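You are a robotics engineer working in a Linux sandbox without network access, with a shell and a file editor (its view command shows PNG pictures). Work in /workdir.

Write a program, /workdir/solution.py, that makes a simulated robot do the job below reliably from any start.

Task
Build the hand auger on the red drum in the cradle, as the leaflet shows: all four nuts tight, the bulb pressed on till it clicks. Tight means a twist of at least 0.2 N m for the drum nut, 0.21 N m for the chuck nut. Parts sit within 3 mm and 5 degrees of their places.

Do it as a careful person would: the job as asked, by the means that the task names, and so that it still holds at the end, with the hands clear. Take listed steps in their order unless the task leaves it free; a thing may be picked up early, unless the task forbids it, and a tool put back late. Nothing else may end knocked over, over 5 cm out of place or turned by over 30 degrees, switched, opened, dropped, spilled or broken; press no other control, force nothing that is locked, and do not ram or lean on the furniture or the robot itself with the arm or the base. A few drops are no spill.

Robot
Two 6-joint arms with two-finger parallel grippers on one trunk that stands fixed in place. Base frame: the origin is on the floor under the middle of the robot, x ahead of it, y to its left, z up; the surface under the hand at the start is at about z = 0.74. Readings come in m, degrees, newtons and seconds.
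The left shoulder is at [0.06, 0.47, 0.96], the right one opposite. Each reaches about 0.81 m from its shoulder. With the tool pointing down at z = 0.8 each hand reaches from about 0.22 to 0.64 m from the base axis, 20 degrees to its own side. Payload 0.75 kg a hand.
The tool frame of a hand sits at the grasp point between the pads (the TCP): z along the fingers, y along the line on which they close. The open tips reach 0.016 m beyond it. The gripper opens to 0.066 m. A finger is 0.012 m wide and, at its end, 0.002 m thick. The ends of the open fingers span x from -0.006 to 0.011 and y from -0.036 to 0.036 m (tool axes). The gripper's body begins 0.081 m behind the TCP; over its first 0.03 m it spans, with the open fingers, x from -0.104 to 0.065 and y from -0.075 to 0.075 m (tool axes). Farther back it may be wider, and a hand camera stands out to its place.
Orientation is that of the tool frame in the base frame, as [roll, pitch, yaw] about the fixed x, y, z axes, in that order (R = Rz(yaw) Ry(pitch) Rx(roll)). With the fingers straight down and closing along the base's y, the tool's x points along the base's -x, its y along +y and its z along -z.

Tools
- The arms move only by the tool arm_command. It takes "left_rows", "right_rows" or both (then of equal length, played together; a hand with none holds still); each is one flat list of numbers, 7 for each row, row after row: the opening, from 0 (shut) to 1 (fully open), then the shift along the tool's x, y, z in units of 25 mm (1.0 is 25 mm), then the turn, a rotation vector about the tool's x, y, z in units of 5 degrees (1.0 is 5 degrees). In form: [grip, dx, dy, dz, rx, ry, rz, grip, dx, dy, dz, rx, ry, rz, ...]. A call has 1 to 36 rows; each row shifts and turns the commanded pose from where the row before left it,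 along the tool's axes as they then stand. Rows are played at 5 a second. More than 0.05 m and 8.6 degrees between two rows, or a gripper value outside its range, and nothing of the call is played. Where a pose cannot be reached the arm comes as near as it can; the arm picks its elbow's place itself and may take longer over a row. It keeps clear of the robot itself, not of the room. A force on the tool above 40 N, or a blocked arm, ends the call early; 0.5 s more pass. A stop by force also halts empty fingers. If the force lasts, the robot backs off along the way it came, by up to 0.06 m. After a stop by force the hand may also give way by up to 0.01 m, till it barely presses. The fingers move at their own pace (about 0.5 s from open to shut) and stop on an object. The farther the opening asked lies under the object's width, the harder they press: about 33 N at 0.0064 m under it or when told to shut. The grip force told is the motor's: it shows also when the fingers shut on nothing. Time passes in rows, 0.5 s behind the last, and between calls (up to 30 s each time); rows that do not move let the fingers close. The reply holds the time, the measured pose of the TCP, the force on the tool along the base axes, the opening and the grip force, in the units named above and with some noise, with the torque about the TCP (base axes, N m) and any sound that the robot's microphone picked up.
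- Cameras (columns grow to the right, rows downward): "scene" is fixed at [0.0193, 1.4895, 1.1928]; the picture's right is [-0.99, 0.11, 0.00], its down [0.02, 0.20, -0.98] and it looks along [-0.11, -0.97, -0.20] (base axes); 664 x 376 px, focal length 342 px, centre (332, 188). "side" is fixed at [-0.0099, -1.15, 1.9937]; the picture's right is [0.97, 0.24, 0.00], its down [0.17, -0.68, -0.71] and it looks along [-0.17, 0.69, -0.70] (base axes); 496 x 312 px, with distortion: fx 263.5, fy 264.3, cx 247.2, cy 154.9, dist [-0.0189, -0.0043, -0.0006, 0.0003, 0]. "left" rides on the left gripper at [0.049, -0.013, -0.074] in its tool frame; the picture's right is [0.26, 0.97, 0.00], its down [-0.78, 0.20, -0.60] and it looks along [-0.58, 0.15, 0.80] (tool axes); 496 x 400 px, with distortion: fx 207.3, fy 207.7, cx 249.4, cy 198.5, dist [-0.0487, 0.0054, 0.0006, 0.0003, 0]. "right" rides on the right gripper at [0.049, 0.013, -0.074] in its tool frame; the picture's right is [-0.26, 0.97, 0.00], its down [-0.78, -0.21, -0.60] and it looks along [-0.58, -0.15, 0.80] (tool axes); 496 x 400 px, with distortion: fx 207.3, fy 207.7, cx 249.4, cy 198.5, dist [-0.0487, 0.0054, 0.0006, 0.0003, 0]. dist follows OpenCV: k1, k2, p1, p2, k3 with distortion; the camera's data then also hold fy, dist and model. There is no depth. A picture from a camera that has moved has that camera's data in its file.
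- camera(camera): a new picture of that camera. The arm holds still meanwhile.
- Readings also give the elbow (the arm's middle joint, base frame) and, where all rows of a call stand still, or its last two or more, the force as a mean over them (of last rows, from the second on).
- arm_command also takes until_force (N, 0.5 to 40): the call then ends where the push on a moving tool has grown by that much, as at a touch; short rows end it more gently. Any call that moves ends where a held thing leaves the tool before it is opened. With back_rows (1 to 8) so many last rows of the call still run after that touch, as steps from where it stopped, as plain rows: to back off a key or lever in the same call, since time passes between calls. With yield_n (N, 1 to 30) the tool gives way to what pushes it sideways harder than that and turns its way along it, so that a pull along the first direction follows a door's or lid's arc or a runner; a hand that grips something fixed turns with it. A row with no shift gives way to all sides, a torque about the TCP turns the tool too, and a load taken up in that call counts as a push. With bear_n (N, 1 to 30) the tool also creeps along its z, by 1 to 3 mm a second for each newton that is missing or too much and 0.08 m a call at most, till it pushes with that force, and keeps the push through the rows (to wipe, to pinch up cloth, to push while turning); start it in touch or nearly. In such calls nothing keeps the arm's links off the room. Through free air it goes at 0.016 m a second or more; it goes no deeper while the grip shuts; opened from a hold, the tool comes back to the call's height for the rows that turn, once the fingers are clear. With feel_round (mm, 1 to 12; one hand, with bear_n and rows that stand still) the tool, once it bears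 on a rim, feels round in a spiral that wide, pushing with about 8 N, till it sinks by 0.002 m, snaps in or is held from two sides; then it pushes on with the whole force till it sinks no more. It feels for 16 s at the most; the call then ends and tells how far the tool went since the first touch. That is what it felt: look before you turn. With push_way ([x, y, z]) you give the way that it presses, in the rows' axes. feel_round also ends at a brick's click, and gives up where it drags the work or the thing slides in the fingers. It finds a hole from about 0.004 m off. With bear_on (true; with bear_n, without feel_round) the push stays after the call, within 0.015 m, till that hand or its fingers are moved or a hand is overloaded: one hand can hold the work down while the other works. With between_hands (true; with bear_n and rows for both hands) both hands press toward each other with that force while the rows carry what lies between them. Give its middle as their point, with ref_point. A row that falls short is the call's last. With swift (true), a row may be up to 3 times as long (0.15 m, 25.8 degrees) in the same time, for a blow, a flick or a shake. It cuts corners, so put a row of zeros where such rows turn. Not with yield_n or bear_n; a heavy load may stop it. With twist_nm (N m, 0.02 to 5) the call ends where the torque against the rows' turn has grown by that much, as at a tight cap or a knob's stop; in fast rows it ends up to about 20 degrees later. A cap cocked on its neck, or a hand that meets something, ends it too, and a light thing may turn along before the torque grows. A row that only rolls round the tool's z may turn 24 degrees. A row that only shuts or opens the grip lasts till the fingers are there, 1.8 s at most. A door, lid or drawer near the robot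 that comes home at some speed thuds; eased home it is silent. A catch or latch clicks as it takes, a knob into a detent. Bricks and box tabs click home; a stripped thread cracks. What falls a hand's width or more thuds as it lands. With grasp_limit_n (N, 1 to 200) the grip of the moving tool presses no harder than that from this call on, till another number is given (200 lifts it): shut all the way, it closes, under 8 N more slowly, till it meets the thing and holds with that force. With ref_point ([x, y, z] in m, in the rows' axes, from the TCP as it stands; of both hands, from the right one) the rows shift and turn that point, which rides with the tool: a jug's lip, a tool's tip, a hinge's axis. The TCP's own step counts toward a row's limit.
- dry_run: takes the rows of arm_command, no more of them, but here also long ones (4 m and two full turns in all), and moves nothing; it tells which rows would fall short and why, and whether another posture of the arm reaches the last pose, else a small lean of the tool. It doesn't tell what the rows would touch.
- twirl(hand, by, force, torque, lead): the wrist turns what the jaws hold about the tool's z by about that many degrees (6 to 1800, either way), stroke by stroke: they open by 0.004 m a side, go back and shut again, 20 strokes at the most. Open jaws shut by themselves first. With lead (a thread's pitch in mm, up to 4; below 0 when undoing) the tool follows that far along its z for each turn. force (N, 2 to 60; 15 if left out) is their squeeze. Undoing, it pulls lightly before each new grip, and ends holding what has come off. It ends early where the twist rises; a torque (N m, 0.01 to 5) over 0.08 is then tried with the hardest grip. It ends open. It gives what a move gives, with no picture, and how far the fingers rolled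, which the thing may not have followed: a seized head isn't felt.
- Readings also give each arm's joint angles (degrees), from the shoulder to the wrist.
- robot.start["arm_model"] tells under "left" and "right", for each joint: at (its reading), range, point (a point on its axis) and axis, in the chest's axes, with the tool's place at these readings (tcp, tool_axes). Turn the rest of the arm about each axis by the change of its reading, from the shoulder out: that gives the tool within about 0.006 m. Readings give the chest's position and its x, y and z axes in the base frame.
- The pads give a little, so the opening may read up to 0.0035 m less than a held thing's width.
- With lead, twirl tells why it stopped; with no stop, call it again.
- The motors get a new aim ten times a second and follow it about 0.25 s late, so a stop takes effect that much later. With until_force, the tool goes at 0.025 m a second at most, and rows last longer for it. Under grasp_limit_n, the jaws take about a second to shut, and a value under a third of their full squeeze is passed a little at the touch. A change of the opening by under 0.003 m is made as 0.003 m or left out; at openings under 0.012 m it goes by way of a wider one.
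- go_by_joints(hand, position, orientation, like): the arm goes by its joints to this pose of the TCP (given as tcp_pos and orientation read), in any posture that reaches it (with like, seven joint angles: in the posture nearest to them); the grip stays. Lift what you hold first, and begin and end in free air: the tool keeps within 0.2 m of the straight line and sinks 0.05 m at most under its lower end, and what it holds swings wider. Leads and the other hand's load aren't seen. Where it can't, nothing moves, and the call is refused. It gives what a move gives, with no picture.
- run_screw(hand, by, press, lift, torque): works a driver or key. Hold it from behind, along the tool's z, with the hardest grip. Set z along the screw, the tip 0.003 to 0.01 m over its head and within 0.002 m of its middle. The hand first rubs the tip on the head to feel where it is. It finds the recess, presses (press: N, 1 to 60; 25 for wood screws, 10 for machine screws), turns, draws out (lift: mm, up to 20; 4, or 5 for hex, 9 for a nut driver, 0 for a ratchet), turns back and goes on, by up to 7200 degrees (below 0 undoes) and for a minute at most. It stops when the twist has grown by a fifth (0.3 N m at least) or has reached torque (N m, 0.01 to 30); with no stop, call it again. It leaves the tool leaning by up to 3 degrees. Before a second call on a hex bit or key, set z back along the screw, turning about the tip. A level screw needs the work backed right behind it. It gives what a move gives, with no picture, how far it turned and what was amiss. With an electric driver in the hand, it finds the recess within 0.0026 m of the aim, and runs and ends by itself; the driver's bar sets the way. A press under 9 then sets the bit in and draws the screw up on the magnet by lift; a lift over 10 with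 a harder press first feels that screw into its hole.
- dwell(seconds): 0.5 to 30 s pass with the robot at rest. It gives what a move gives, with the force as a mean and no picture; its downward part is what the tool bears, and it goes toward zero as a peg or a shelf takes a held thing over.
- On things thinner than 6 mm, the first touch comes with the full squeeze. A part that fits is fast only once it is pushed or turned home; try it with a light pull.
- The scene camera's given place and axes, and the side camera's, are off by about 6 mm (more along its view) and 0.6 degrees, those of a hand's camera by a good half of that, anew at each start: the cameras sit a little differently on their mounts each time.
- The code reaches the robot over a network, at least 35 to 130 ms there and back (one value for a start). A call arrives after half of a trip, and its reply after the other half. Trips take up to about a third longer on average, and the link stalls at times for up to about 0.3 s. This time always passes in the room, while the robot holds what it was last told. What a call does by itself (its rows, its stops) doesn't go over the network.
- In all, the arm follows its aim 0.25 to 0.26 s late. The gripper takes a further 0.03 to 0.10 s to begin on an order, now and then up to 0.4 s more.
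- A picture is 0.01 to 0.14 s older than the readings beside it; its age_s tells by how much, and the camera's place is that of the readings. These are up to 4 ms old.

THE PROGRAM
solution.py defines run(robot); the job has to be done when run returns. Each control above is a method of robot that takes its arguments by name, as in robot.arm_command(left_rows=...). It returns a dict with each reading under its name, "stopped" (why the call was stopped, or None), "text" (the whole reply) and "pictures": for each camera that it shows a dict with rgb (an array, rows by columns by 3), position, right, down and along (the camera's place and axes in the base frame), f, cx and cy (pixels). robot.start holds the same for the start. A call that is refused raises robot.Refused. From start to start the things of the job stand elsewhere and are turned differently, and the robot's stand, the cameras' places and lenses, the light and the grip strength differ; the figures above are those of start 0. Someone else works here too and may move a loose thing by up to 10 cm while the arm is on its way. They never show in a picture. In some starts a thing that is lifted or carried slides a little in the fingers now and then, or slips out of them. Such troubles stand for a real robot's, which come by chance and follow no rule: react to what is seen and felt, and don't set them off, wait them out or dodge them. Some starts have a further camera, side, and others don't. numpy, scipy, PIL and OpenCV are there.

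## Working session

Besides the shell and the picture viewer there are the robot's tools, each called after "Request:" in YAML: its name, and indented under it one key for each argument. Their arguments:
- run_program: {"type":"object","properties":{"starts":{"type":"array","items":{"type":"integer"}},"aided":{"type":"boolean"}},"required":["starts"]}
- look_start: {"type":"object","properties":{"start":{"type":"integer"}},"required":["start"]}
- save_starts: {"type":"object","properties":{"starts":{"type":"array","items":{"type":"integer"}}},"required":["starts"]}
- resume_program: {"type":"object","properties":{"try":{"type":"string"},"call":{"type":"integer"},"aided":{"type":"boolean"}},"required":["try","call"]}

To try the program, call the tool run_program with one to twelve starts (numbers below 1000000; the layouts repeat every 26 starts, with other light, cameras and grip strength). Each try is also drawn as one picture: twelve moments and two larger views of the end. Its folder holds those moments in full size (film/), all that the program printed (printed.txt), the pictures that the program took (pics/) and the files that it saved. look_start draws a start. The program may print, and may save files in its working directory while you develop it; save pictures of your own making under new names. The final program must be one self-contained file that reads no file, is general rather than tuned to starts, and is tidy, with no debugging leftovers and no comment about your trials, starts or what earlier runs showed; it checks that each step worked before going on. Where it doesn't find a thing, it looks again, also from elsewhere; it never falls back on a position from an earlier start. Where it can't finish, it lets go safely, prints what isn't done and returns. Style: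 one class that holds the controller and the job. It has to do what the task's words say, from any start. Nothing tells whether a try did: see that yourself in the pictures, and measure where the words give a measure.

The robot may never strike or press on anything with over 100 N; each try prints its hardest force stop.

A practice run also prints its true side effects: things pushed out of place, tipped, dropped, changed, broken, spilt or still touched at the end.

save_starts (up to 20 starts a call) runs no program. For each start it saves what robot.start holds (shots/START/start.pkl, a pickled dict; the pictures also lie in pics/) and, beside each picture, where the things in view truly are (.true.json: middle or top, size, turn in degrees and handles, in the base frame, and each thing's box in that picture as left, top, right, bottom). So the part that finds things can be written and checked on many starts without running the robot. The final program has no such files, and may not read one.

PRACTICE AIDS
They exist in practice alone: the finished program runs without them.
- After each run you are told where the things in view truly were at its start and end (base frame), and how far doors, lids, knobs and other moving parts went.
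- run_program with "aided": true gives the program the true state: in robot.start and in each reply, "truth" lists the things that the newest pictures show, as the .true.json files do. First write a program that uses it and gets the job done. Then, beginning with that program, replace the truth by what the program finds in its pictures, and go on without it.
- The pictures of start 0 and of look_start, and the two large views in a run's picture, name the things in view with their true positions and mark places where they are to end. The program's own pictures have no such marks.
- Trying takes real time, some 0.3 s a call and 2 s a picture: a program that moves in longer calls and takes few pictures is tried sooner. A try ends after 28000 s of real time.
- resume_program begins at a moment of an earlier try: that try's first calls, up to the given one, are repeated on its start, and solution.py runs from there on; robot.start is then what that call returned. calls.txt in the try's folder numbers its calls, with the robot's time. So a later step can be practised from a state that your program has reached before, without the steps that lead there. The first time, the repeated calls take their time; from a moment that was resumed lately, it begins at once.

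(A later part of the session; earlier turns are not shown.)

```bash
cd /workdir; sed -n 288,303p dev/job_0.py; cat dev/job_2.py
```

```text
        return self.look(arm)

    def sight_drum(self, view, reach, yaws):
        """Adds a view of the drum to the sightings; tells whether it shows the drum well."""
        found = sight(view, DRUM.shape, inverse(self.eye(view.arm, view.q)) @ self.drum.place, reach, yaws)
        if found.score < 0.55:
            return False
        noise = 4 * found.covariance + np.diag(np.array([0.3 * MM] * 3 + [0.1] * 3) ** 2)
        self.sightings.append(Bag(arm=view.arm, q=view.q, place=found.place, weight=np.linalg.inv(np.linalg.cholesky(noise))))
        self.reconcile()
        return True

    def reconcile(self):
        """Finds the joints' offsets and the drum's place that best explain all sightings of the drum."""
        def misfit(x):
            drum = pose(x[24:27], turn('z', x[27]))

    # ------------------------------------------------------------ putting parts on the drum

    def add(self, thing, seat):
        """Counts a part as built in, at a place in the drum's frame."""
        thing.seat, thing.place = seat, self.drum.place @ seat

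    def built(self, but):
        """The shape of what has been built, without the coil."""
        return [solid for thing in self.things if thing.seat is not None and thing.kind is not COIL and thing is not but
                for solid in placed(thing.kind.shape, thing.seat)]

    def post_witness(self, arm, target):
        """Brings the other hand's camera to where it sees a point from the side; tells that arm, or None."""
        other, space = self.other(arm), self.space(hand=arm)
        self.set_grip(other, OPENING, 0)
        ahead = heading(self.tool(arm)[:3, 1]) - 90
        for swing in sorted((-30, -15, 0, 15, 30), key=lambda s: abs(wrap(heading(target - other.shoulder) + s - ahead - 90, 180))):
            tool = self.vantage(other, target, swing, 42, 0, np.array([-0.02, 0, 0.085]), space)
            if tool is not None and np.linalg.norm(tool[:3, 3] - target) < 0.2:
                self.travel(other, tool, alone=False)
                return other
        return None

    def inspect(self, arm, witness=None, part=None):
        """Fits the drum's place as an arm reckons it and the cable's place in the drum.

        With them goes the held part's place in the fingers, or else the seat of a part that has been put on.
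        """
        views = [self.look(looker) for looker in (arm, witness) if looker]
        tool, shape, thing, middle = self.tool(arm), self.built(part), arm.held, pose(self.drum.place[:3, 3] + UP * 0.1)
        coil = next((other for other in self.things if other.kind is COIL and other.seat is not None), None)
        fingers = [(FINGERS[k], tool @ pose([0, side * arm.opening / 2, 0])) for k, side in enumerate((1, -1))]

        def layout(x):
            drum, items = nudged(self.drum.place, x), []
            bodies = [(shape, drum)] + ([(CABLE, drum @ pose([*x[6:8], coil.seat[2, 3]]))] if coil else [])
            bodies += [(thing.kind.shape, tool @ self.regrasped(thing, x[8:14]))] if thing else []
            bodies += [(part.kind.shape, drum @ nudged(part.seat, x[8:14]))] if part else []
            for view in views:
                eye = inverse(view.pose if view.arm is arm else nudged(middle, x[14:]) @ inverse(middle) @ view.pose)
                seen = [(solids, eye @ place) for solids, place in bodies]
                screens = view.screens + [(solids, eye @ place) for solids, place in fingers if view.arm is not arm]
                items += [(view, *body, screens + [other for other in seen if other is not body]) for body in seen]
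            return items

        loose = [0.3 * MM, 0.3 * MM, 3 * MM, 0.3, 0.3, 3] if part else [MM, 0.4 * MM, MM, 0.5, 1, 0.5]
        slack = min(CABLE_SLACK.get(other.kind.name, 2 * MM) for other in self.things if other.seat is not None)
        spread = [2 * MM] * 3 + [0.4, 0.4, 2] + [slack] * 2 + loose + [3 * MM] * 3 + [0.5] * 3
        start, found = np.zeros(20), None
        start[6:8] = np.clip(coil.seat[:2, 3], -slack, slack) if coil else 0
        if witness:
            view, solids, place, screens = next(item for item in layout(start) if item[0].arm is witness)
            shift = best_shift(view, contour(view, solids, place, screens, 4), 14)[0]
            start[14:17] = -view.pose[:3, :2] @ shift * place[2, 3] / view.focal[0]
        for yaw in (0, -2.5, 2.5):
            start[5] = yaw
            result = fit(layout, spread, (7, 5, 3, 2, 1.5, 1.5), start)
            found = result if found is None or result.scores[0] > found.scores[0] else found
            if found.scores[0] > 0.6:
                break
        if thing:
            thing.grasp = self.regrasped(thing, found.x[8:14])
        if part:
            self.add(part, nudged(part.seat, found.x[8:14] * [0, 0, 1, 0, 0, 1]))
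        if coil:
            self.add(coil, pose([*found.x[6:8], coil.seat[2, 3]]))
        found.site = nudged(self.drum.place, found.x)
        return found

    def on_cable(self, seat):
        """A seat moved sideways onto the cable."""
        coil = next(thing for thing in self.things if thing.kind is COIL)
        return pose([*coil.seat[:2, 3], seat[2, 3]], seat[:3, :3])

    def dock(self, arm, witness, seat, level, depth, cable=False, mouth=0.0, turning=(0.5, 0.5, 0.5)):
        """Lines the held part up above a level where it meets something, and lowers it past that by some depth.

        The seat is its place in the drum's frame, the level a height above that, and the mouth the height on the part that
        meets the other thing. It tells the tool's pose for the part on its seat.
        """
        thing, site = arm.held, self.drum.place
        for attempt in range(6):
            if attempt or -self.miss(arm, site @ seat @ inverse(thing.grasp), PAD)[2] > level + 0.012:
                self.line(arm, pose(UP * (level + 0.006)) @ site @ seat @ inverse(thing.grasp), 0.012)
                if self.gauge_grasp(arm) > 0.003:
                    self.line(arm, pose(UP * (level + 0.006)) @ site @ seat @ inverse(thing.grasp), 0.012)
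            site = self.inspect(arm, witness).site
            seat = self.on_cable(seat) if cable else seat
            goal, point = site @ seat @ inverse(thing.grasp), carry(thing.grasp, UP * mouth)
            goal = pose(polar(0.3 * MM * max(attempt - 1, 0), heading(goal[:3, 1]) + 90 + 160 * attempt)) @ goal
            self.settle(arm, pose(UP * (level + 0.003)) @ goal, point, 0.4 * MM, turning=turning)
            left = self.lower(arm, pose(UP * (level - depth)) @ goal, point, 0.005)
            if left < depth - 0.004:
                return goal
        raise Trouble(f'the {thing.kind.name} does not go on')

    def target(self, thing):
        """The goal of a part on the drum."""
        step = thing.step
        return self.goal(thing, self.drum.place @ step.seat, step.low, step.high, thing.kind is GRIP)

    def present(self, thing):
        """Fetches a part and holds it above its seat; tells the arm, and the seat turned as the part is."""
        goal = self.target(thing)
        arm = self.fetch(thing, goal)
        return arm, thing.step.seat @ self.bring(arm, goal)

    def seated(self, thing, seat, slack=0.0025):
        """Looks whether a part sits at a seat or within some slack of it; if so it counts as built in."""
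        place = thing.place
        self.add(thing, seat)
        if self.view_work(thing).scores[-1] > 0.8 * thing.kind.least and abs(thing.seat[2, 3] - seat[2, 3]) < slack:
            self.add(thing, pose([*thing.seat[:2, 3], seat[2, 3]], thing.seat[:3, :3] if thing.kind is GRIP else seat[:3, :3]))
            return True
        thing.place, thing.seat = place, None
        return False

    def let_be(self, arm, seat, margin=0.008, slack=0.0025):
        """Lets go of the held part on the drum and checks that it has got to its seat."""
        thing = arm.held
        self.release(arm, self.drum.place @ seat, margin)
        if not self.seated(thing, seat, slack):
            thing.place = None
            raise Trouble(f'the {thing.kind.name} does not sit in its place')

    def seat_coil(self, thing):
        arm, seat = self.present(thing)
        tool, foot = self.drum.place @ seat @ inverse(thing.grasp), thing.grasp[:3, 3]
        for attempt in range(5):
            self.line(arm, pose(UP * 0.03) @ tool, 0.008)
            self.gauge_grasp(arm)
            tool = pose(polar(1.5 * MM * (attempt > 1), 120 * attempt)) @ self.drum.place @ seat @ inverse(thing.grasp)
            self.settle(arm, pose(UP * 0.026) @ tool, foot, 0.7 * MM, 2 * MM)
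            if self.lower(arm, pose(-UP * 0.004) @ tool, foot, 0.012) < 0.014:
                return self.let_be(arm, seat, 0.025, 0.004)
        raise Trouble('the coil does not go into the drum')

    def seat_cover(self, thing):
        arm, seat = self.present(thing)
        witness = self.post_witness(arm, self.drum.place[:3, 3] + UP * 0.07)
        tool = self.dock(arm, witness, seat, 0.13, 0.055, True, 0.06)
        self.lower(arm, pose(UP * 0.035) @ tool, thing.grasp[:3, 3])
        tool = self.dock(arm, witness, seat, 0.0205, 0.01, turning=(0.5, 0.5, 1.5))
        if self.lower(arm, pose(-UP * 0.004) @ tool, thing.grasp[:3, 3], 0.008) > 0.007:
            raise Trouble('the cover does not go down onto the drum')
        self.let_be(arm, np.eye(4), 0.012)

    def slide_on(self, thing):
        """Puts a part over the cable and slides it down to its seat."""
        arm, seat = self.present(thing)
        witness = self.post_witness(arm, self.drum.place[:3, 3] + UP * (thing.step.level - 0.015))
        tool = self.dock(arm, witness, seat, thing.step.level - seat[2, 3], 0.009, thing.kind is COLLET)
        body, space = hand_points(arm.side, thing.kind.width + 0.008), self.space()
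        heights = np.arange(0, thing.step.low, 0.002)
        low = next((z for z in heights if clearance(space, pose(UP * z) @ tool[None], body) > 2 * MM), thing.step.low)
        self.lower(arm, pose(UP * (low or -0.004)) @ tool, thing.grasp[:3, 3], 0.012)
        self.let_be(arm, pose(UP * 0.006 * (thing.kind is CHUCK)) @ seat, slack=0.004 if thing.kind is CHUCK else 0.003)

    def swing_handle(self, thing):
        """Pushes the pistol grip's handle round with the shut fingers till it points as in the leaflet."""
        for _ in range(6):
            self.view_work(thing)
            now = heading(thing.seat[:3, 0])
            if abs(wrap(HANDLE - now)) < 2.5:
                return
            best = (np.inf,)
            for arm, swing, tilt, sweep in product(self.arms, (-30, 0, 30), (10, 25, 40, 50), (wrap(HANDLE - now), (HANDLE - now) % 360)):
                behind = now - np.sign(sweep) * 11.5
                angles = np.linspace(behind - np.sign(sweep) * 7, behind + np.clip(sweep, -100, 100), 3 + int(min(abs(sweep), 100) / 5))
                azimuth = heading(self.drum.place[:3, 3] - arm.shoulder) + swing
                path = np.array([hand_at(carry(self.drum.place, polar(0.085, angle, thing.seat[2, 3] + 0.024)), TIP, azimuth, tilt)
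                                 for angle in angles])
                cost = self.stance(arm, path[None], 0, self.space([thing]))[0] + abs(sweep) / 100 + tilt / 50
                if misses(carry(inverse(thing.place) @ path[0], hand_points(arm.side, 0)), GRIP.posts):
                    best = min(best, (cost, arm, path, np.clip(sweep, -100, 100)), key=lambda way: way[0])
            if best[0] == np.inf:
                break
            _, arm, path, sweep = best
            self.set_grip(arm, 0, 0)
            self.travel(arm, pose(UP * 0.025) @ path[0])
            self.line(arm, path[0], 0.01)
            self.settle(arm, path[0], TIP, MM, tries=2)
            self.follow(arm, [self.joints(arm, tool) for tool in path[1:]], 0.008)
            self.line(arm, pose(UP * 0.025 + 0.004 * unit((path[-2] - path[-1])[:3, 3])) @ self.tool(arm), 0.012)
            self.add(thing, thing.seat @ pose(rotation=turn('z', sweep)))
        raise Trouble('the pistol grip does not point as in the leaflet')

    def view_work(self, thing):
        """Looks at a part that has been put on and fits its seat."""
        arm = min(self.arms, key=lambda arm: np.linalg.norm(arm.shoulder - thing.place[:3, 3]) + 0.1 * arm.parked)
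        for swing, tilt in product((0, 20, -20), (35, 50)):
            tool = self.vantage(arm, thing.place[:3, 3], swing, tilt, 0, np.array([-0.02, 0, 0.1]), self.space())
            if tool is not None:
                self.set_grip(arm, OPENING, 0)
                self.travel(arm, tool)
                return self.inspect(arm, part=thing)
        raise Trouble(f'the {thing.kind.name} cannot be looked at')

    def bear(self, arm, tool, point, forces, give):
        """Pushes down at a pose with growing forces till something snaps; tells whether it did, or None if the tool slid off."""
        q, snapped = self.joints(arm, tool), False
        for force in forces:
            self.drive(arm, [(q, -UP * (force - 2)), (q, -UP * force)], 2)
            miss = self.miss(arm, tool, point)
            self.say('   push', force, mm(miss[:3]), self.reply[arm.name + '_force'], notes(self))
            snapped = any(sound in self.reply['text'] for sound in ('snap', 'click'))
            if snapped or np.linalg.norm(miss[:3]) > give:
                snapped = snapped or None
                break
        self.drive(arm, [(arm.q, -UP * force * share) for share in (0.6, 0.3, 0)])
        return snapped

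    def set_bulb(self, thing):
        """Sets the bulb on the cable's end, and tries with a light push that it is borne there."""
        arm, seat = self.present(thing)
        witness = self.post_witness(arm, self.drum.place[:3, 3] + UP * (CABLE_TOP - 0.02))
        for _ in range(3):
            tool = self.dock(arm, witness, seat, CABLE_TOP - seat[2, 3], 0.006, True)
            if self.bear(arm, pose(UP * 0.0025) @ tool, thing.grasp[:3, 3], (3, 5), 0.008) is not None:
                return self.let_be(arm, self.on_cable(pose(UP * 0.0025) @ seat), slack=0.006)
            self.line(arm, pose(UP * 0.022) @ tool, 0.008)
            self.gauge_grasp(arm)
        raise Trouble('the bulb does not go onto the cable')

    def press_bulb(self, thing):
        """Pushes on the bulb's top with the shut fingertips till it clicks."""
        top, best = UP * BULB.shape[0].outline[-1, 1], (np.inf,)
        for arm, swing, tilt in product(self.arms, (0, -25, 25), (15, 25, 35, 45, 55)):
            azimuth = heading(thing.place[:3, 3] - arm.shoulder) + swing
            path = np.array([hand_at(carry(thing.place, top) + UP * rise, TIP, azimuth, tilt) for rise in (0, 0.03)])
            cost = self.stance(arm, path[None], 0, self.space([thing]))[0] + tilt / 40 + abs(swing) / 50
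            best = min(best, (cost, arm, azimuth, tilt), key=lambda way: way[0])
        if best[0] == np.inf:
            raise Trouble('the bulb is out of reach')
        _, arm, azimuth, tilt = best
        for _ in range(3):
            self.set_grip(arm, 0.03, 0)
            self.travel(arm, hand_at(carry(thing.place, top) + UP * 0.012, TIP, azimuth, tilt))
            site = self.inspect(arm, self.post_witness(arm, thing.place[:3, 3]), thing).site
            tool = hand_at(carry(site @ thing.seat, top), TIP, azimuth, tilt)
            self.set_grip(arm, 0, 0)
            self.settle(arm, pose(UP * 0.004) @ tool, TIP, 0.7 * MM)
            snapped = self.bear(arm, tool, TIP, range(4, 31, 3), 0.006)
            self.line(arm, pose(UP * 0.025) @ tool, 0.01)
            if snapped:
                return self.add(thing, self.on_cable(thing.step.seat))
        raise Trouble('the bulb does not click on')
```

```bash
cd /workdir; cat dev/job_3.py dev/job_4.py dev/job_5.py
```

```text
    # ------------------------------------------------------------ turning nuts

    def start_nut(self, thing):
        """Sets a drum nut on its stud, where it slides down to the start of its thread, and runs it down."""
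        if thing.seat is None:
            arm, seat = self.present(thing)
            self.dock(arm, None, seat, 0.015, 0.012)
            self.let_be(arm, pose(UP * 0.0055) @ thing.step.seat, 0.006, 0.003)
        self.roll_nut(thing)

    def plan_roll(self, thing):
        """The arm, and the facing, lean and side of a finger's flank, that best roll a drum nut along its rim."""
        top = carry(self.drum.place, [*thing.seat[:2, 3], STUD_TOP])
        outward, best = heading(top - self.drum.place[:3, 3]), (np.inf,)
        ways = list(product(outward + np.arange(-60, 61, 5), (-56, -52, -48, -44, -40, 40, 44, 48, 52, 56), (1, -1)))
        paths = np.array([[flank_at(top + polar(NUT.width / 2, facing) + polar(along, facing - 90), facing, lean, side)
                           for along in np.sign(lean) * np.array([-0.011, 0.015])] for facing, lean, side in ways])
        for arm in self.arms:
            costs = self.stance(arm, paths, 0, self.space([thing]))
            costs += [3 * abs(np.cos(np.radians(facing - heading(top - arm.shoulder)))) + abs(abs(lean) - 48) / 20
                      for facing, lean, _ in ways]
            best = min(best, (costs.min(), arm, *ways[costs.argmin()]), key=lambda way: way[0])
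        if best[0] == np.inf:
            raise Trouble('a drum nut is out of reach')
        return best[1:]

    def roll_nut(self, thing):
        """Runs a drum nut down its stud by stroking its rim with the flank of the shut fingers."""
        arm, facing, lean, side = self.plan_roll(thing)
        first, last = sorted(np.sign(lean) * np.array([-0.011, 0.015]))
        site, push = self.drum.place, -polar(5.5, facing)

        def tool(along, gap, rise=0.0):
            top = carry(site, [*thing.seat[:2, 3], STUD_TOP + rise])
            return flank_at(top + polar(NUT.width / 2 + gap, facing) + polar(along, facing - 90), facing, lean, side)

        def cycle(start, end):
            steps = [(end, 0.003, 0.0)] + [(along, 0.005, 0.0) for along in np.linspace(end, start, 3)] + [(start, -0.002, push / 2)]
            steps += [(along, -0.002, push) for along in np.linspace(start, end, 4)]
            return [(self.joints(arm, tool(along, gap)), force) for along, gap, force in steps]

        self.park(self.other(arm))
        self.set_grip(arm, 0, 0)
        self.travel(arm, tool(last, 0.008, 0.025))
        site = self.inspect(arm, part=thing).site
        self.line(arm, tool(last, 0.007), 0.01)
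        self.settle(arm, tool(last, 0.005), FLANK * [1, side, 1], MM, tries=2)
        long, short = cycle(first, last), cycle(first + 0.006, last - 0.006)
        for _ in range(int(np.clip(thing.seat[2, 3] - NUT_SEAT - 0.0007, 0, 0.0043) / 0.00085)):
            if not self.drive(arm, 3 * (long[2:] + long[:2])):
                break
            self.rebase(arm, long[1][0], 0.3)
        lags = []
        for _ in range(16):
            if not self.drive(arm, short):
                break
            lags.append(mm(self.miss(arm, self.tool(arm, short[-1][0]), FLANK * [1, side, 1])[:3] @ np.c_[polar(1, facing - 90), polar(1, facing)]))
        self.say('  lags', np.array(lags).T)
        self.drive(arm, short[:2])
        self.line(arm, tool(first, 0.01, 0.025), 0.012)
        self.add(thing, pose([*thing.seat[:2, 3], NUT_SEAT]))

    def plan_pinch(self, thing, middle, point, shortest, longest, tips, tilts=(0, 8, 16, 25, 32, 39, 45, 50)):
        """The (cost, arm, tilt, azimuths) of the best clockwise stroke of the fingers about an upright axis."""
        best, space = (np.inf,), self.space([thing])
        for arm, tilt in product(self.arms, tilts):
            azimuths = heading(middle - arm.shoulder) + np.arange(150, -151, -3)
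            tools = np.array([[hand_at(middle + UP * rise, point, azimuth, tilt) for rise in (0, 0.03)] for azimuth in azimuths])
            costs = self.stance(arm, tools, thing.kind.width + 0.005, space, tips)
            for count in range(shortest // 3 + 1, longest // 3 + 2):
                worst = np.lib.stride_tricks.sliding_window_view(costs, count).max(1)
                cost = worst.min() + tilt / 30 + 4 * np.log(longest / (3 * count - 3))
                best = min(best, (cost, arm, tilt, azimuths[worst.argmin():][:count]), key=lambda way: way[0])
        return best

    def twist(self, arm):
        """The clockwise twist on what the fingers hold, from the last joint's torque."""
        along = self.tool(arm)[:3, 2]
        return (self.reply[arm.name + '_ft_torque'] @ along + 0.07) / along[2]

    def stroke(self, arm, path, push, rows):
        """Turns the hand along some joint readings; tells the twist felt after each few rows."""
        twists = np.full(-(-len(path) // rows), -np.inf)
        for k in range(len(twists)):
            if not self.drive(arm, [(q, push) for q in path[k * rows:][:rows]]):
                break
            twists[k] = self.twist(arm)
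        return twists

    def wrench(self, arm, thing, path, push, rows, idle):
        """Grips a nut and turns it, till the twist is ample or the fingers lose it; tells the twists beyond the idle ones."""
        self.set_grip(arm, 0, 3)
        twists = []
        for k, base in enumerate(idle):
            if arm.opening < thing.kind.width - 0.003 or max(twists, default=0) > 0.36:
                break
            twists.append(self.stroke(arm, path[k * rows:][:rows], push, rows)[0] - base)
        self.set_grip(arm, thing.kind.width + 0.008)
        return twists or [0.0]

    def tighten_nut(self, thing):
        """Tightens a drum nut with the fingertips; where the cover is in their way, they slide down it to the nut.

        It tells the highest twist, or none where the nut is not down yet.
        """
        top = carry(self.drum.place, [*thing.seat[:2, 3], STUD_TOP])
        ways = [(*self.plan_pinch(thing, top - UP * depth, TIP, 9, 27, tips), aim, push)
                for depth, tips, aim, push in ((0.008, MM, 0.007, 0.0), (0.0025, -MM, 0.005, -3 * UP))]
        way = ways[int(ways[1][0] + 3 < ways[0][0])]
        if way[0] == np.inf:
            raise Trouble('a drum nut is out of reach')
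        _, arm, tilt, azimuths, depth, push = way
        azimuths = np.linspace(azimuths[0], azimuths[-1], len(azimuths) // 2 + 2)

        def tool(azimuth, rise):
            return hand_at(top + UP * rise + polar(MM, azimuth), TIP, azimuth, tilt)

        def path(rise):
            return [self.joints(arm, tool(azimuth, rise)) for azimuth in azimuths[1:]]

        self.park(self.other(arm))
        self.set_grip(arm, NUT.width + 0.008, 0)
        self.travel(arm, tool(azimuths[0], 0.012))
        peaks, idle = [], self.stroke(arm, path(0.012), 0.0, 1)
        while len(peaks) < 3 or len(peaks) < 8 and sorted(peaks)[-2] < 0.25:
            self.line(arm, tool(azimuths[0], 0.007), 0.01)
            top = carry(self.inspect(arm, part=thing).site, [*thing.seat[:2, 3], STUD_TOP])
            if thing.seat[2, 3] > NUT_SEAT + 0.8 * MM or len(peaks) == 4 and max(peaks) < 0.12:
                break
            self.settle(arm, tool(azimuths[0], 0.003), TIP, 0.7 * MM, tries=3)
            self.drive(arm, [(self.joints(arm, tool(azimuths[0], -rise)), push) for rise in (MM, depth, depth)])
            peaks.append(max(self.wrench(arm, thing, path(-depth), push, 1, idle)))
            self.line(arm, pose(UP * (depth + 0.006)) @ self.tool(arm), 0.008)
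        self.line(arm, pose(UP * 0.02) @ self.tool(arm), 0.012)
        return max(peaks, default=0.0)

    def fasten_nut(self, thing):
        for _ in range(3):
            if self.tighten_nut(thing) > 0.2:
                return
            self.roll_nut(thing)
        raise Trouble('a drum nut does not get tight')

    def screw_chuck(self, thing):
        """Screws the chuck nut down, stroke by stroke, till it is tight."""
        middle = self.drum.place[:3, 3] + UP * (SHOULDER + 0.02)
        cost, *way = self.plan_pinch(thing, middle, PAD, 30, 180, 2 * MM)
        if cost == np.inf:
            raise Trouble('the chuck nut is out of reach')
        arm, tilt, azimuths = way
        azimuths, turned, hard = azimuths[::2], 0, 0
        self.park(self.other(arm))
        self.set_grip(arm, CHUCK.width + 0.012, 0)
        self.travel(arm, hand_at(middle + UP * 0.03, PAD, azimuths[0], tilt))
        self.line(arm, hand_at(middle, PAD, azimuths[0], tilt), 0.012)
        middle = carry(self.inspect(arm, part=thing).site, UP * (SHOULDER + 0.02))
        path, rows, idle = [self.joints(arm, hand_at(middle, PAD, azimuth, tilt)) for azimuth in azimuths], 3, None
        while hard < 3 and turned < 3500:
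            self.settle(arm, self.tool(arm, path[0]), PAD, MM, tries=2)
            if idle is None:
                idle = self.stroke(arm, path[1:], 0.0, rows)
                done = len(path)
            else:
                twists = self.wrench(arm, thing, path[1:], -1.5 * UP, rows, idle)
                done, hard = rows * len(twists), hard + 1 if np.percentile(twists, 70) > 0.17 else 0
            self.follow(arm, path[:done][::-1])
            turned += 6 * done
        self.line(arm, pose(UP * 0.03) @ self.tool(arm), 0.012)
        if hard < 3 or not self.seated(thing, thing.step.seat):
            raise Trouble('the chuck nut does not get tight')

    # ------------------------------------------------------------ finding things

    def sweep(self, shift):
        """Pictures of the whole table from well above everything."""
        views, space = [], self.space()
        for arm in self.arms:
            for x, y, tilt in ((0.5, 0.34, 15), (0.49, 0.11, 18), (0.4, 0.09, 0), (0.28, 0.09, 0), (0.28, 0.34, 0), (0.4, 0.34, 0)):
                tools = np.array([pose([x - back, (y + shift) * arm.side, z], attitude(0, tilt))
                                  for z in (1.0, 1.03, 1.06) for back in (0, 0.02, 0.04)])
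                costs = strain(backward(arm, pose(-arm.offsets[6:9]) @ tools) - arm.offsets[:6])
                fit_for_use = (costs < 2) & (self.room(arm, tools, hand_points(arm.side, OPENING), space) > 0.025)
                if fit_for_use.any():
                    views.append(self.look_from(arm, tools[fit_for_use.argmax()]))
        return views

    def find_drum(self, views):
        """Tells the drum from the other red things, and takes the views that show it as its first sightings."""
        best = 0.55, None
        for view in views:
            label(view)
        for place in candidates(views, DRUM, False, True)[:3]:
            for view in best_views(DRUM, place, views)[:2]:
                found = sight(view, DRUM.shape, inverse(view.pose) @ place, 40, range(-60, 60, 6))
                if found.score > best[0] and abs((view.pose @ found.place)[2, 3] - RIM) < 0.03:
                    best = found.score, view.pose @ found.place
        if best[1] is not None:
            self.drum.place = pose([*best[1][:2, 3], RIM], turn('z', wrap(heading(best[1][:3, 0]), 120)))
            for view in views:
                if likeness(view, DRUM, self.drum.place)[1] > 0.6:
                    self.sight_drum(view, 40, range(-12, 13, 4))

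    def spot(self, kind, views, allowed):
        """The best rated place of a part of some kind, standing or lying."""
        best = Bag(rating=0.0)
        for toppled in (False, True) if kind.posts[0, 2] < 0.02 else (False,):
            for place in candidates(views, kind, toppled, allowed)[:3 if toppled or kind.period else 6]:
                raised = self.boards[tuple(np.searchsorted(GRID[k][:-1], place[k, 3]) for k in (0, 1))]
                best = max(best, weigh(kind, pose(UP * (BOARD - TABLE) * raised) @ place, views), key=lambda found: found.rating)
        return best

    def locate(self, views):
        """Finds the table, the loose parts and the clutter in some views; tells the parts about which it is in doubt."""
        for view in views:
            view.pose = self.eye(view.arm, view.q)
            label(view)
        self.table, self.boards = table_top(votes(views, TABLE + 0.004))
        fixed, doubtful = [thing for thing in self.things if thing.seat is not None], []
        allowed = self.table & (stamp(bare_space(), posts_of(DRUM, self.drum.place))[..., 2] > 0) & (abs(SPOTS[..., 1]) < 0.6)
        for view, thing in product(views, fixed):
            blank(view, thing.kind, thing.place)
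        for thing in sorted((part for part in self.parts if part.seat is None), key=lambda part: -part.kind.bulk):
            found = self.spot(thing.kind, views, allowed)
            thing.place, thing.rating = found.place if found.rating > 0.4 else None, found.rating
            doubtful += [thing] * int(found.rating < 0.54)
            for view in views if thing.place is not None else ():
                blank(view, thing.kind, thing.place)
        taken = stamp(bare_space(), np.vstack([posts_of(thing.kind, thing.place) for thing in self.things]))[..., :8].min(2) < 0.006
        self.clutter = clutter_of(views, self.table & ~taken, self.boards & ~taken)
        return doubtful

    def survey(self, wanted, views=()):
        """Looks over the table, again from elsewhere as long as one of some parts is in doubt."""
        views = list(views) or self.sweep(0)
        for shift in (0.08, -0.05, None):
            doubtful = self.locate(views)
            if shift is None or not any(thing is other for thing, other in product(wanted, doubtful)):
                return
            views += self.sweep(shift)

    def close_views(self, thing):
        """Two pictures of a loose part from close by, along clear lines of sight."""
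        height, space, views = thing.kind.posts[:, 4].max(), self.space(), []
        middle = carry(thing.place, thing.kind.posts[:, :3].mean(0) * [1, 1, 0] + UP * 0.3 * height)
        spot, others = np.array([-0.02, 0, 0.05 + thing.kind.bulk + 0.25 * height + 0.02]), self.space([thing])
        for arm in sorted(self.arms, key=lambda arm: np.linalg.norm(arm.shoulder - middle)):
            for swing, tilt in ((-30, 25), (30, 25), (0, 10), (-30, 45), (30, 45), (0, -15), (-65, 35), (65, 35), (0, 55)):
                tool = self.vantage(arm, middle, swing, tilt, 0, spot, space)
                if tool is not None and gaps(others, np.linspace(carry(tool, arm.mount[:3, 3]), middle, 20)[:-2]).min() > MM:
                    views.append(self.look_from(arm, tool))
                    label(views[-1])
                if len(views) == 2:
                    return views
        return views

    def find(self, thing):
        """Fits the places of a loose part and its neighbours from close by; if it is gone, the table is surveyed anew."""
        for _ in range(3):
            if thing.place is None:
                self.survey([thing])
            if thing.place is None:
                break
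            views = self.close_views(thing)
            for other in (other for other in self.things if other is not thing):
                if other.seat is None and apart(other.place, thing.place)[0] < 0.08 + other.kind.bulk:
                    found = weigh(other.kind, other.place, views)
                    other.place = found.place if found.rating > 0.55 else other.place
                for view in views:
                    blank(view, other.kind, other.place)
            near = np.linalg.norm(SPOTS[..., :2] - thing.place[:2, 3], axis=2) < 0.02 + thing.kind.bulk
            found = max(weigh(thing.kind, thing.place, views), self.spot(thing.kind, views, near), key=lambda found: found.rating)
            thing.place, thing.rating = found.place if found.rating > thing.kind.least else None, found.rating
            if thing.place is not None:
                return
        raise Trouble(f'the {thing.kind.name} is not to be seen')

    # ------------------------------------------------------------ the whole job

    def prepare(self):
        """Gauges the cameras and the arms, and finds the drum and the parts."""
        for arm in self.arms:
            self.gauge_camera(arm)
        views = []
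        for shift in (0, 0.08, -0.05):
            if self.drum.place is None:
                views += self.sweep(shift)
                self.find_drum(views)
        if self.drum.place is None:
            raise Trouble('the drum is not to be seen')
        self.survey(self.parts[:2], views)
        for arm in self.arms[::-1]:
            self.gauge_arm(arm)
        self.survey(self.parts, views)

    def recover(self):
        """Takes the hands up and off the work, and stands on the table what one of them holds."""
        for arm in sorted(self.arms, key=lambda arm: bool(arm.held)):
            if arm.held:
                place = self.tool(arm) @ arm.held.grasp
                if np.hypot(*(place - self.drum.place)[:2, 3]) < 0.1:
                    step = arm.held.step
                    self.line(arm, pose(UP * max(RIM + step.seat[2, 3] + step.high - place[2, 3], 0)) @ self.tool(arm), 0.012)
                self.put_back(arm)
            elif not arm.parked:
                self.set_grip(arm, arm.opening + 0.006)
                self.follow(arm, [self.raised(arm, self.tool(arm), self.tool(arm)[2, 3] + rise) for rise in (0.015, 0.03)], 0.012)
            self.park(arm)

    def persist(self, action, *things):
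        """Does a step; after trouble, it recovers and tries the step again."""
        for left in (2, 1, 0):
            try:
                return action(*things)
            except (Trouble, self.robot.Refused):
                if not left:
                    raise
            try:
                self.recover()
            except Trouble:
                self.recover()

    def steps(self):
        coil, cover, *nuts, ring, grip, collet, chuck, bulb = self.parts
        return [('find the parts', self.prepare), ('move hemmed-in parts', self.gather), ('lay the coil in', self.seat_coil, coil),
                ('move hemmed-in parts', self.gather), ('put the cover on', self.seat_cover, cover),
                *[(f'run drum nut {k + 1} down', self.start_nut, nut) for k, nut in enumerate(nuts)],
                *[(f'tighten drum nut {k + 1}', self.fasten_nut, nut) for k, nut in enumerate(nuts)],
                ('put the thrust ring on', self.slide_on, ring), ('put the pistol grip on', self.slide_on, grip),
                ('point the pistol grip as in the leaflet', self.swing_handle, grip),
                ('put the collet on', self.slide_on, collet), ('put the chuck nut on', self.slide_on, chuck),
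                ('tighten the chuck nut', self.screw_chuck, chuck), ('put the bulb on', self.set_bulb, bulb),
                ('press the bulb home', self.press_bulb, bulb)]

    def run(self):
        steps = self.steps()
        try:
            while steps:
                self.persist(*steps[0][1:])
                steps.pop(0)
            print('The auger is built.')
        except (Trouble, self.robot.Refused) as trouble:
            print(f'Stopped: {trouble}. Not done:', '; '.join(step[0] for step in steps))
        for _ in range(2):
            try:
                return self.recover()
            except (Trouble, self.robot.Refused) as trouble:
                print(f'The hands are not clear yet: {trouble}.')
```

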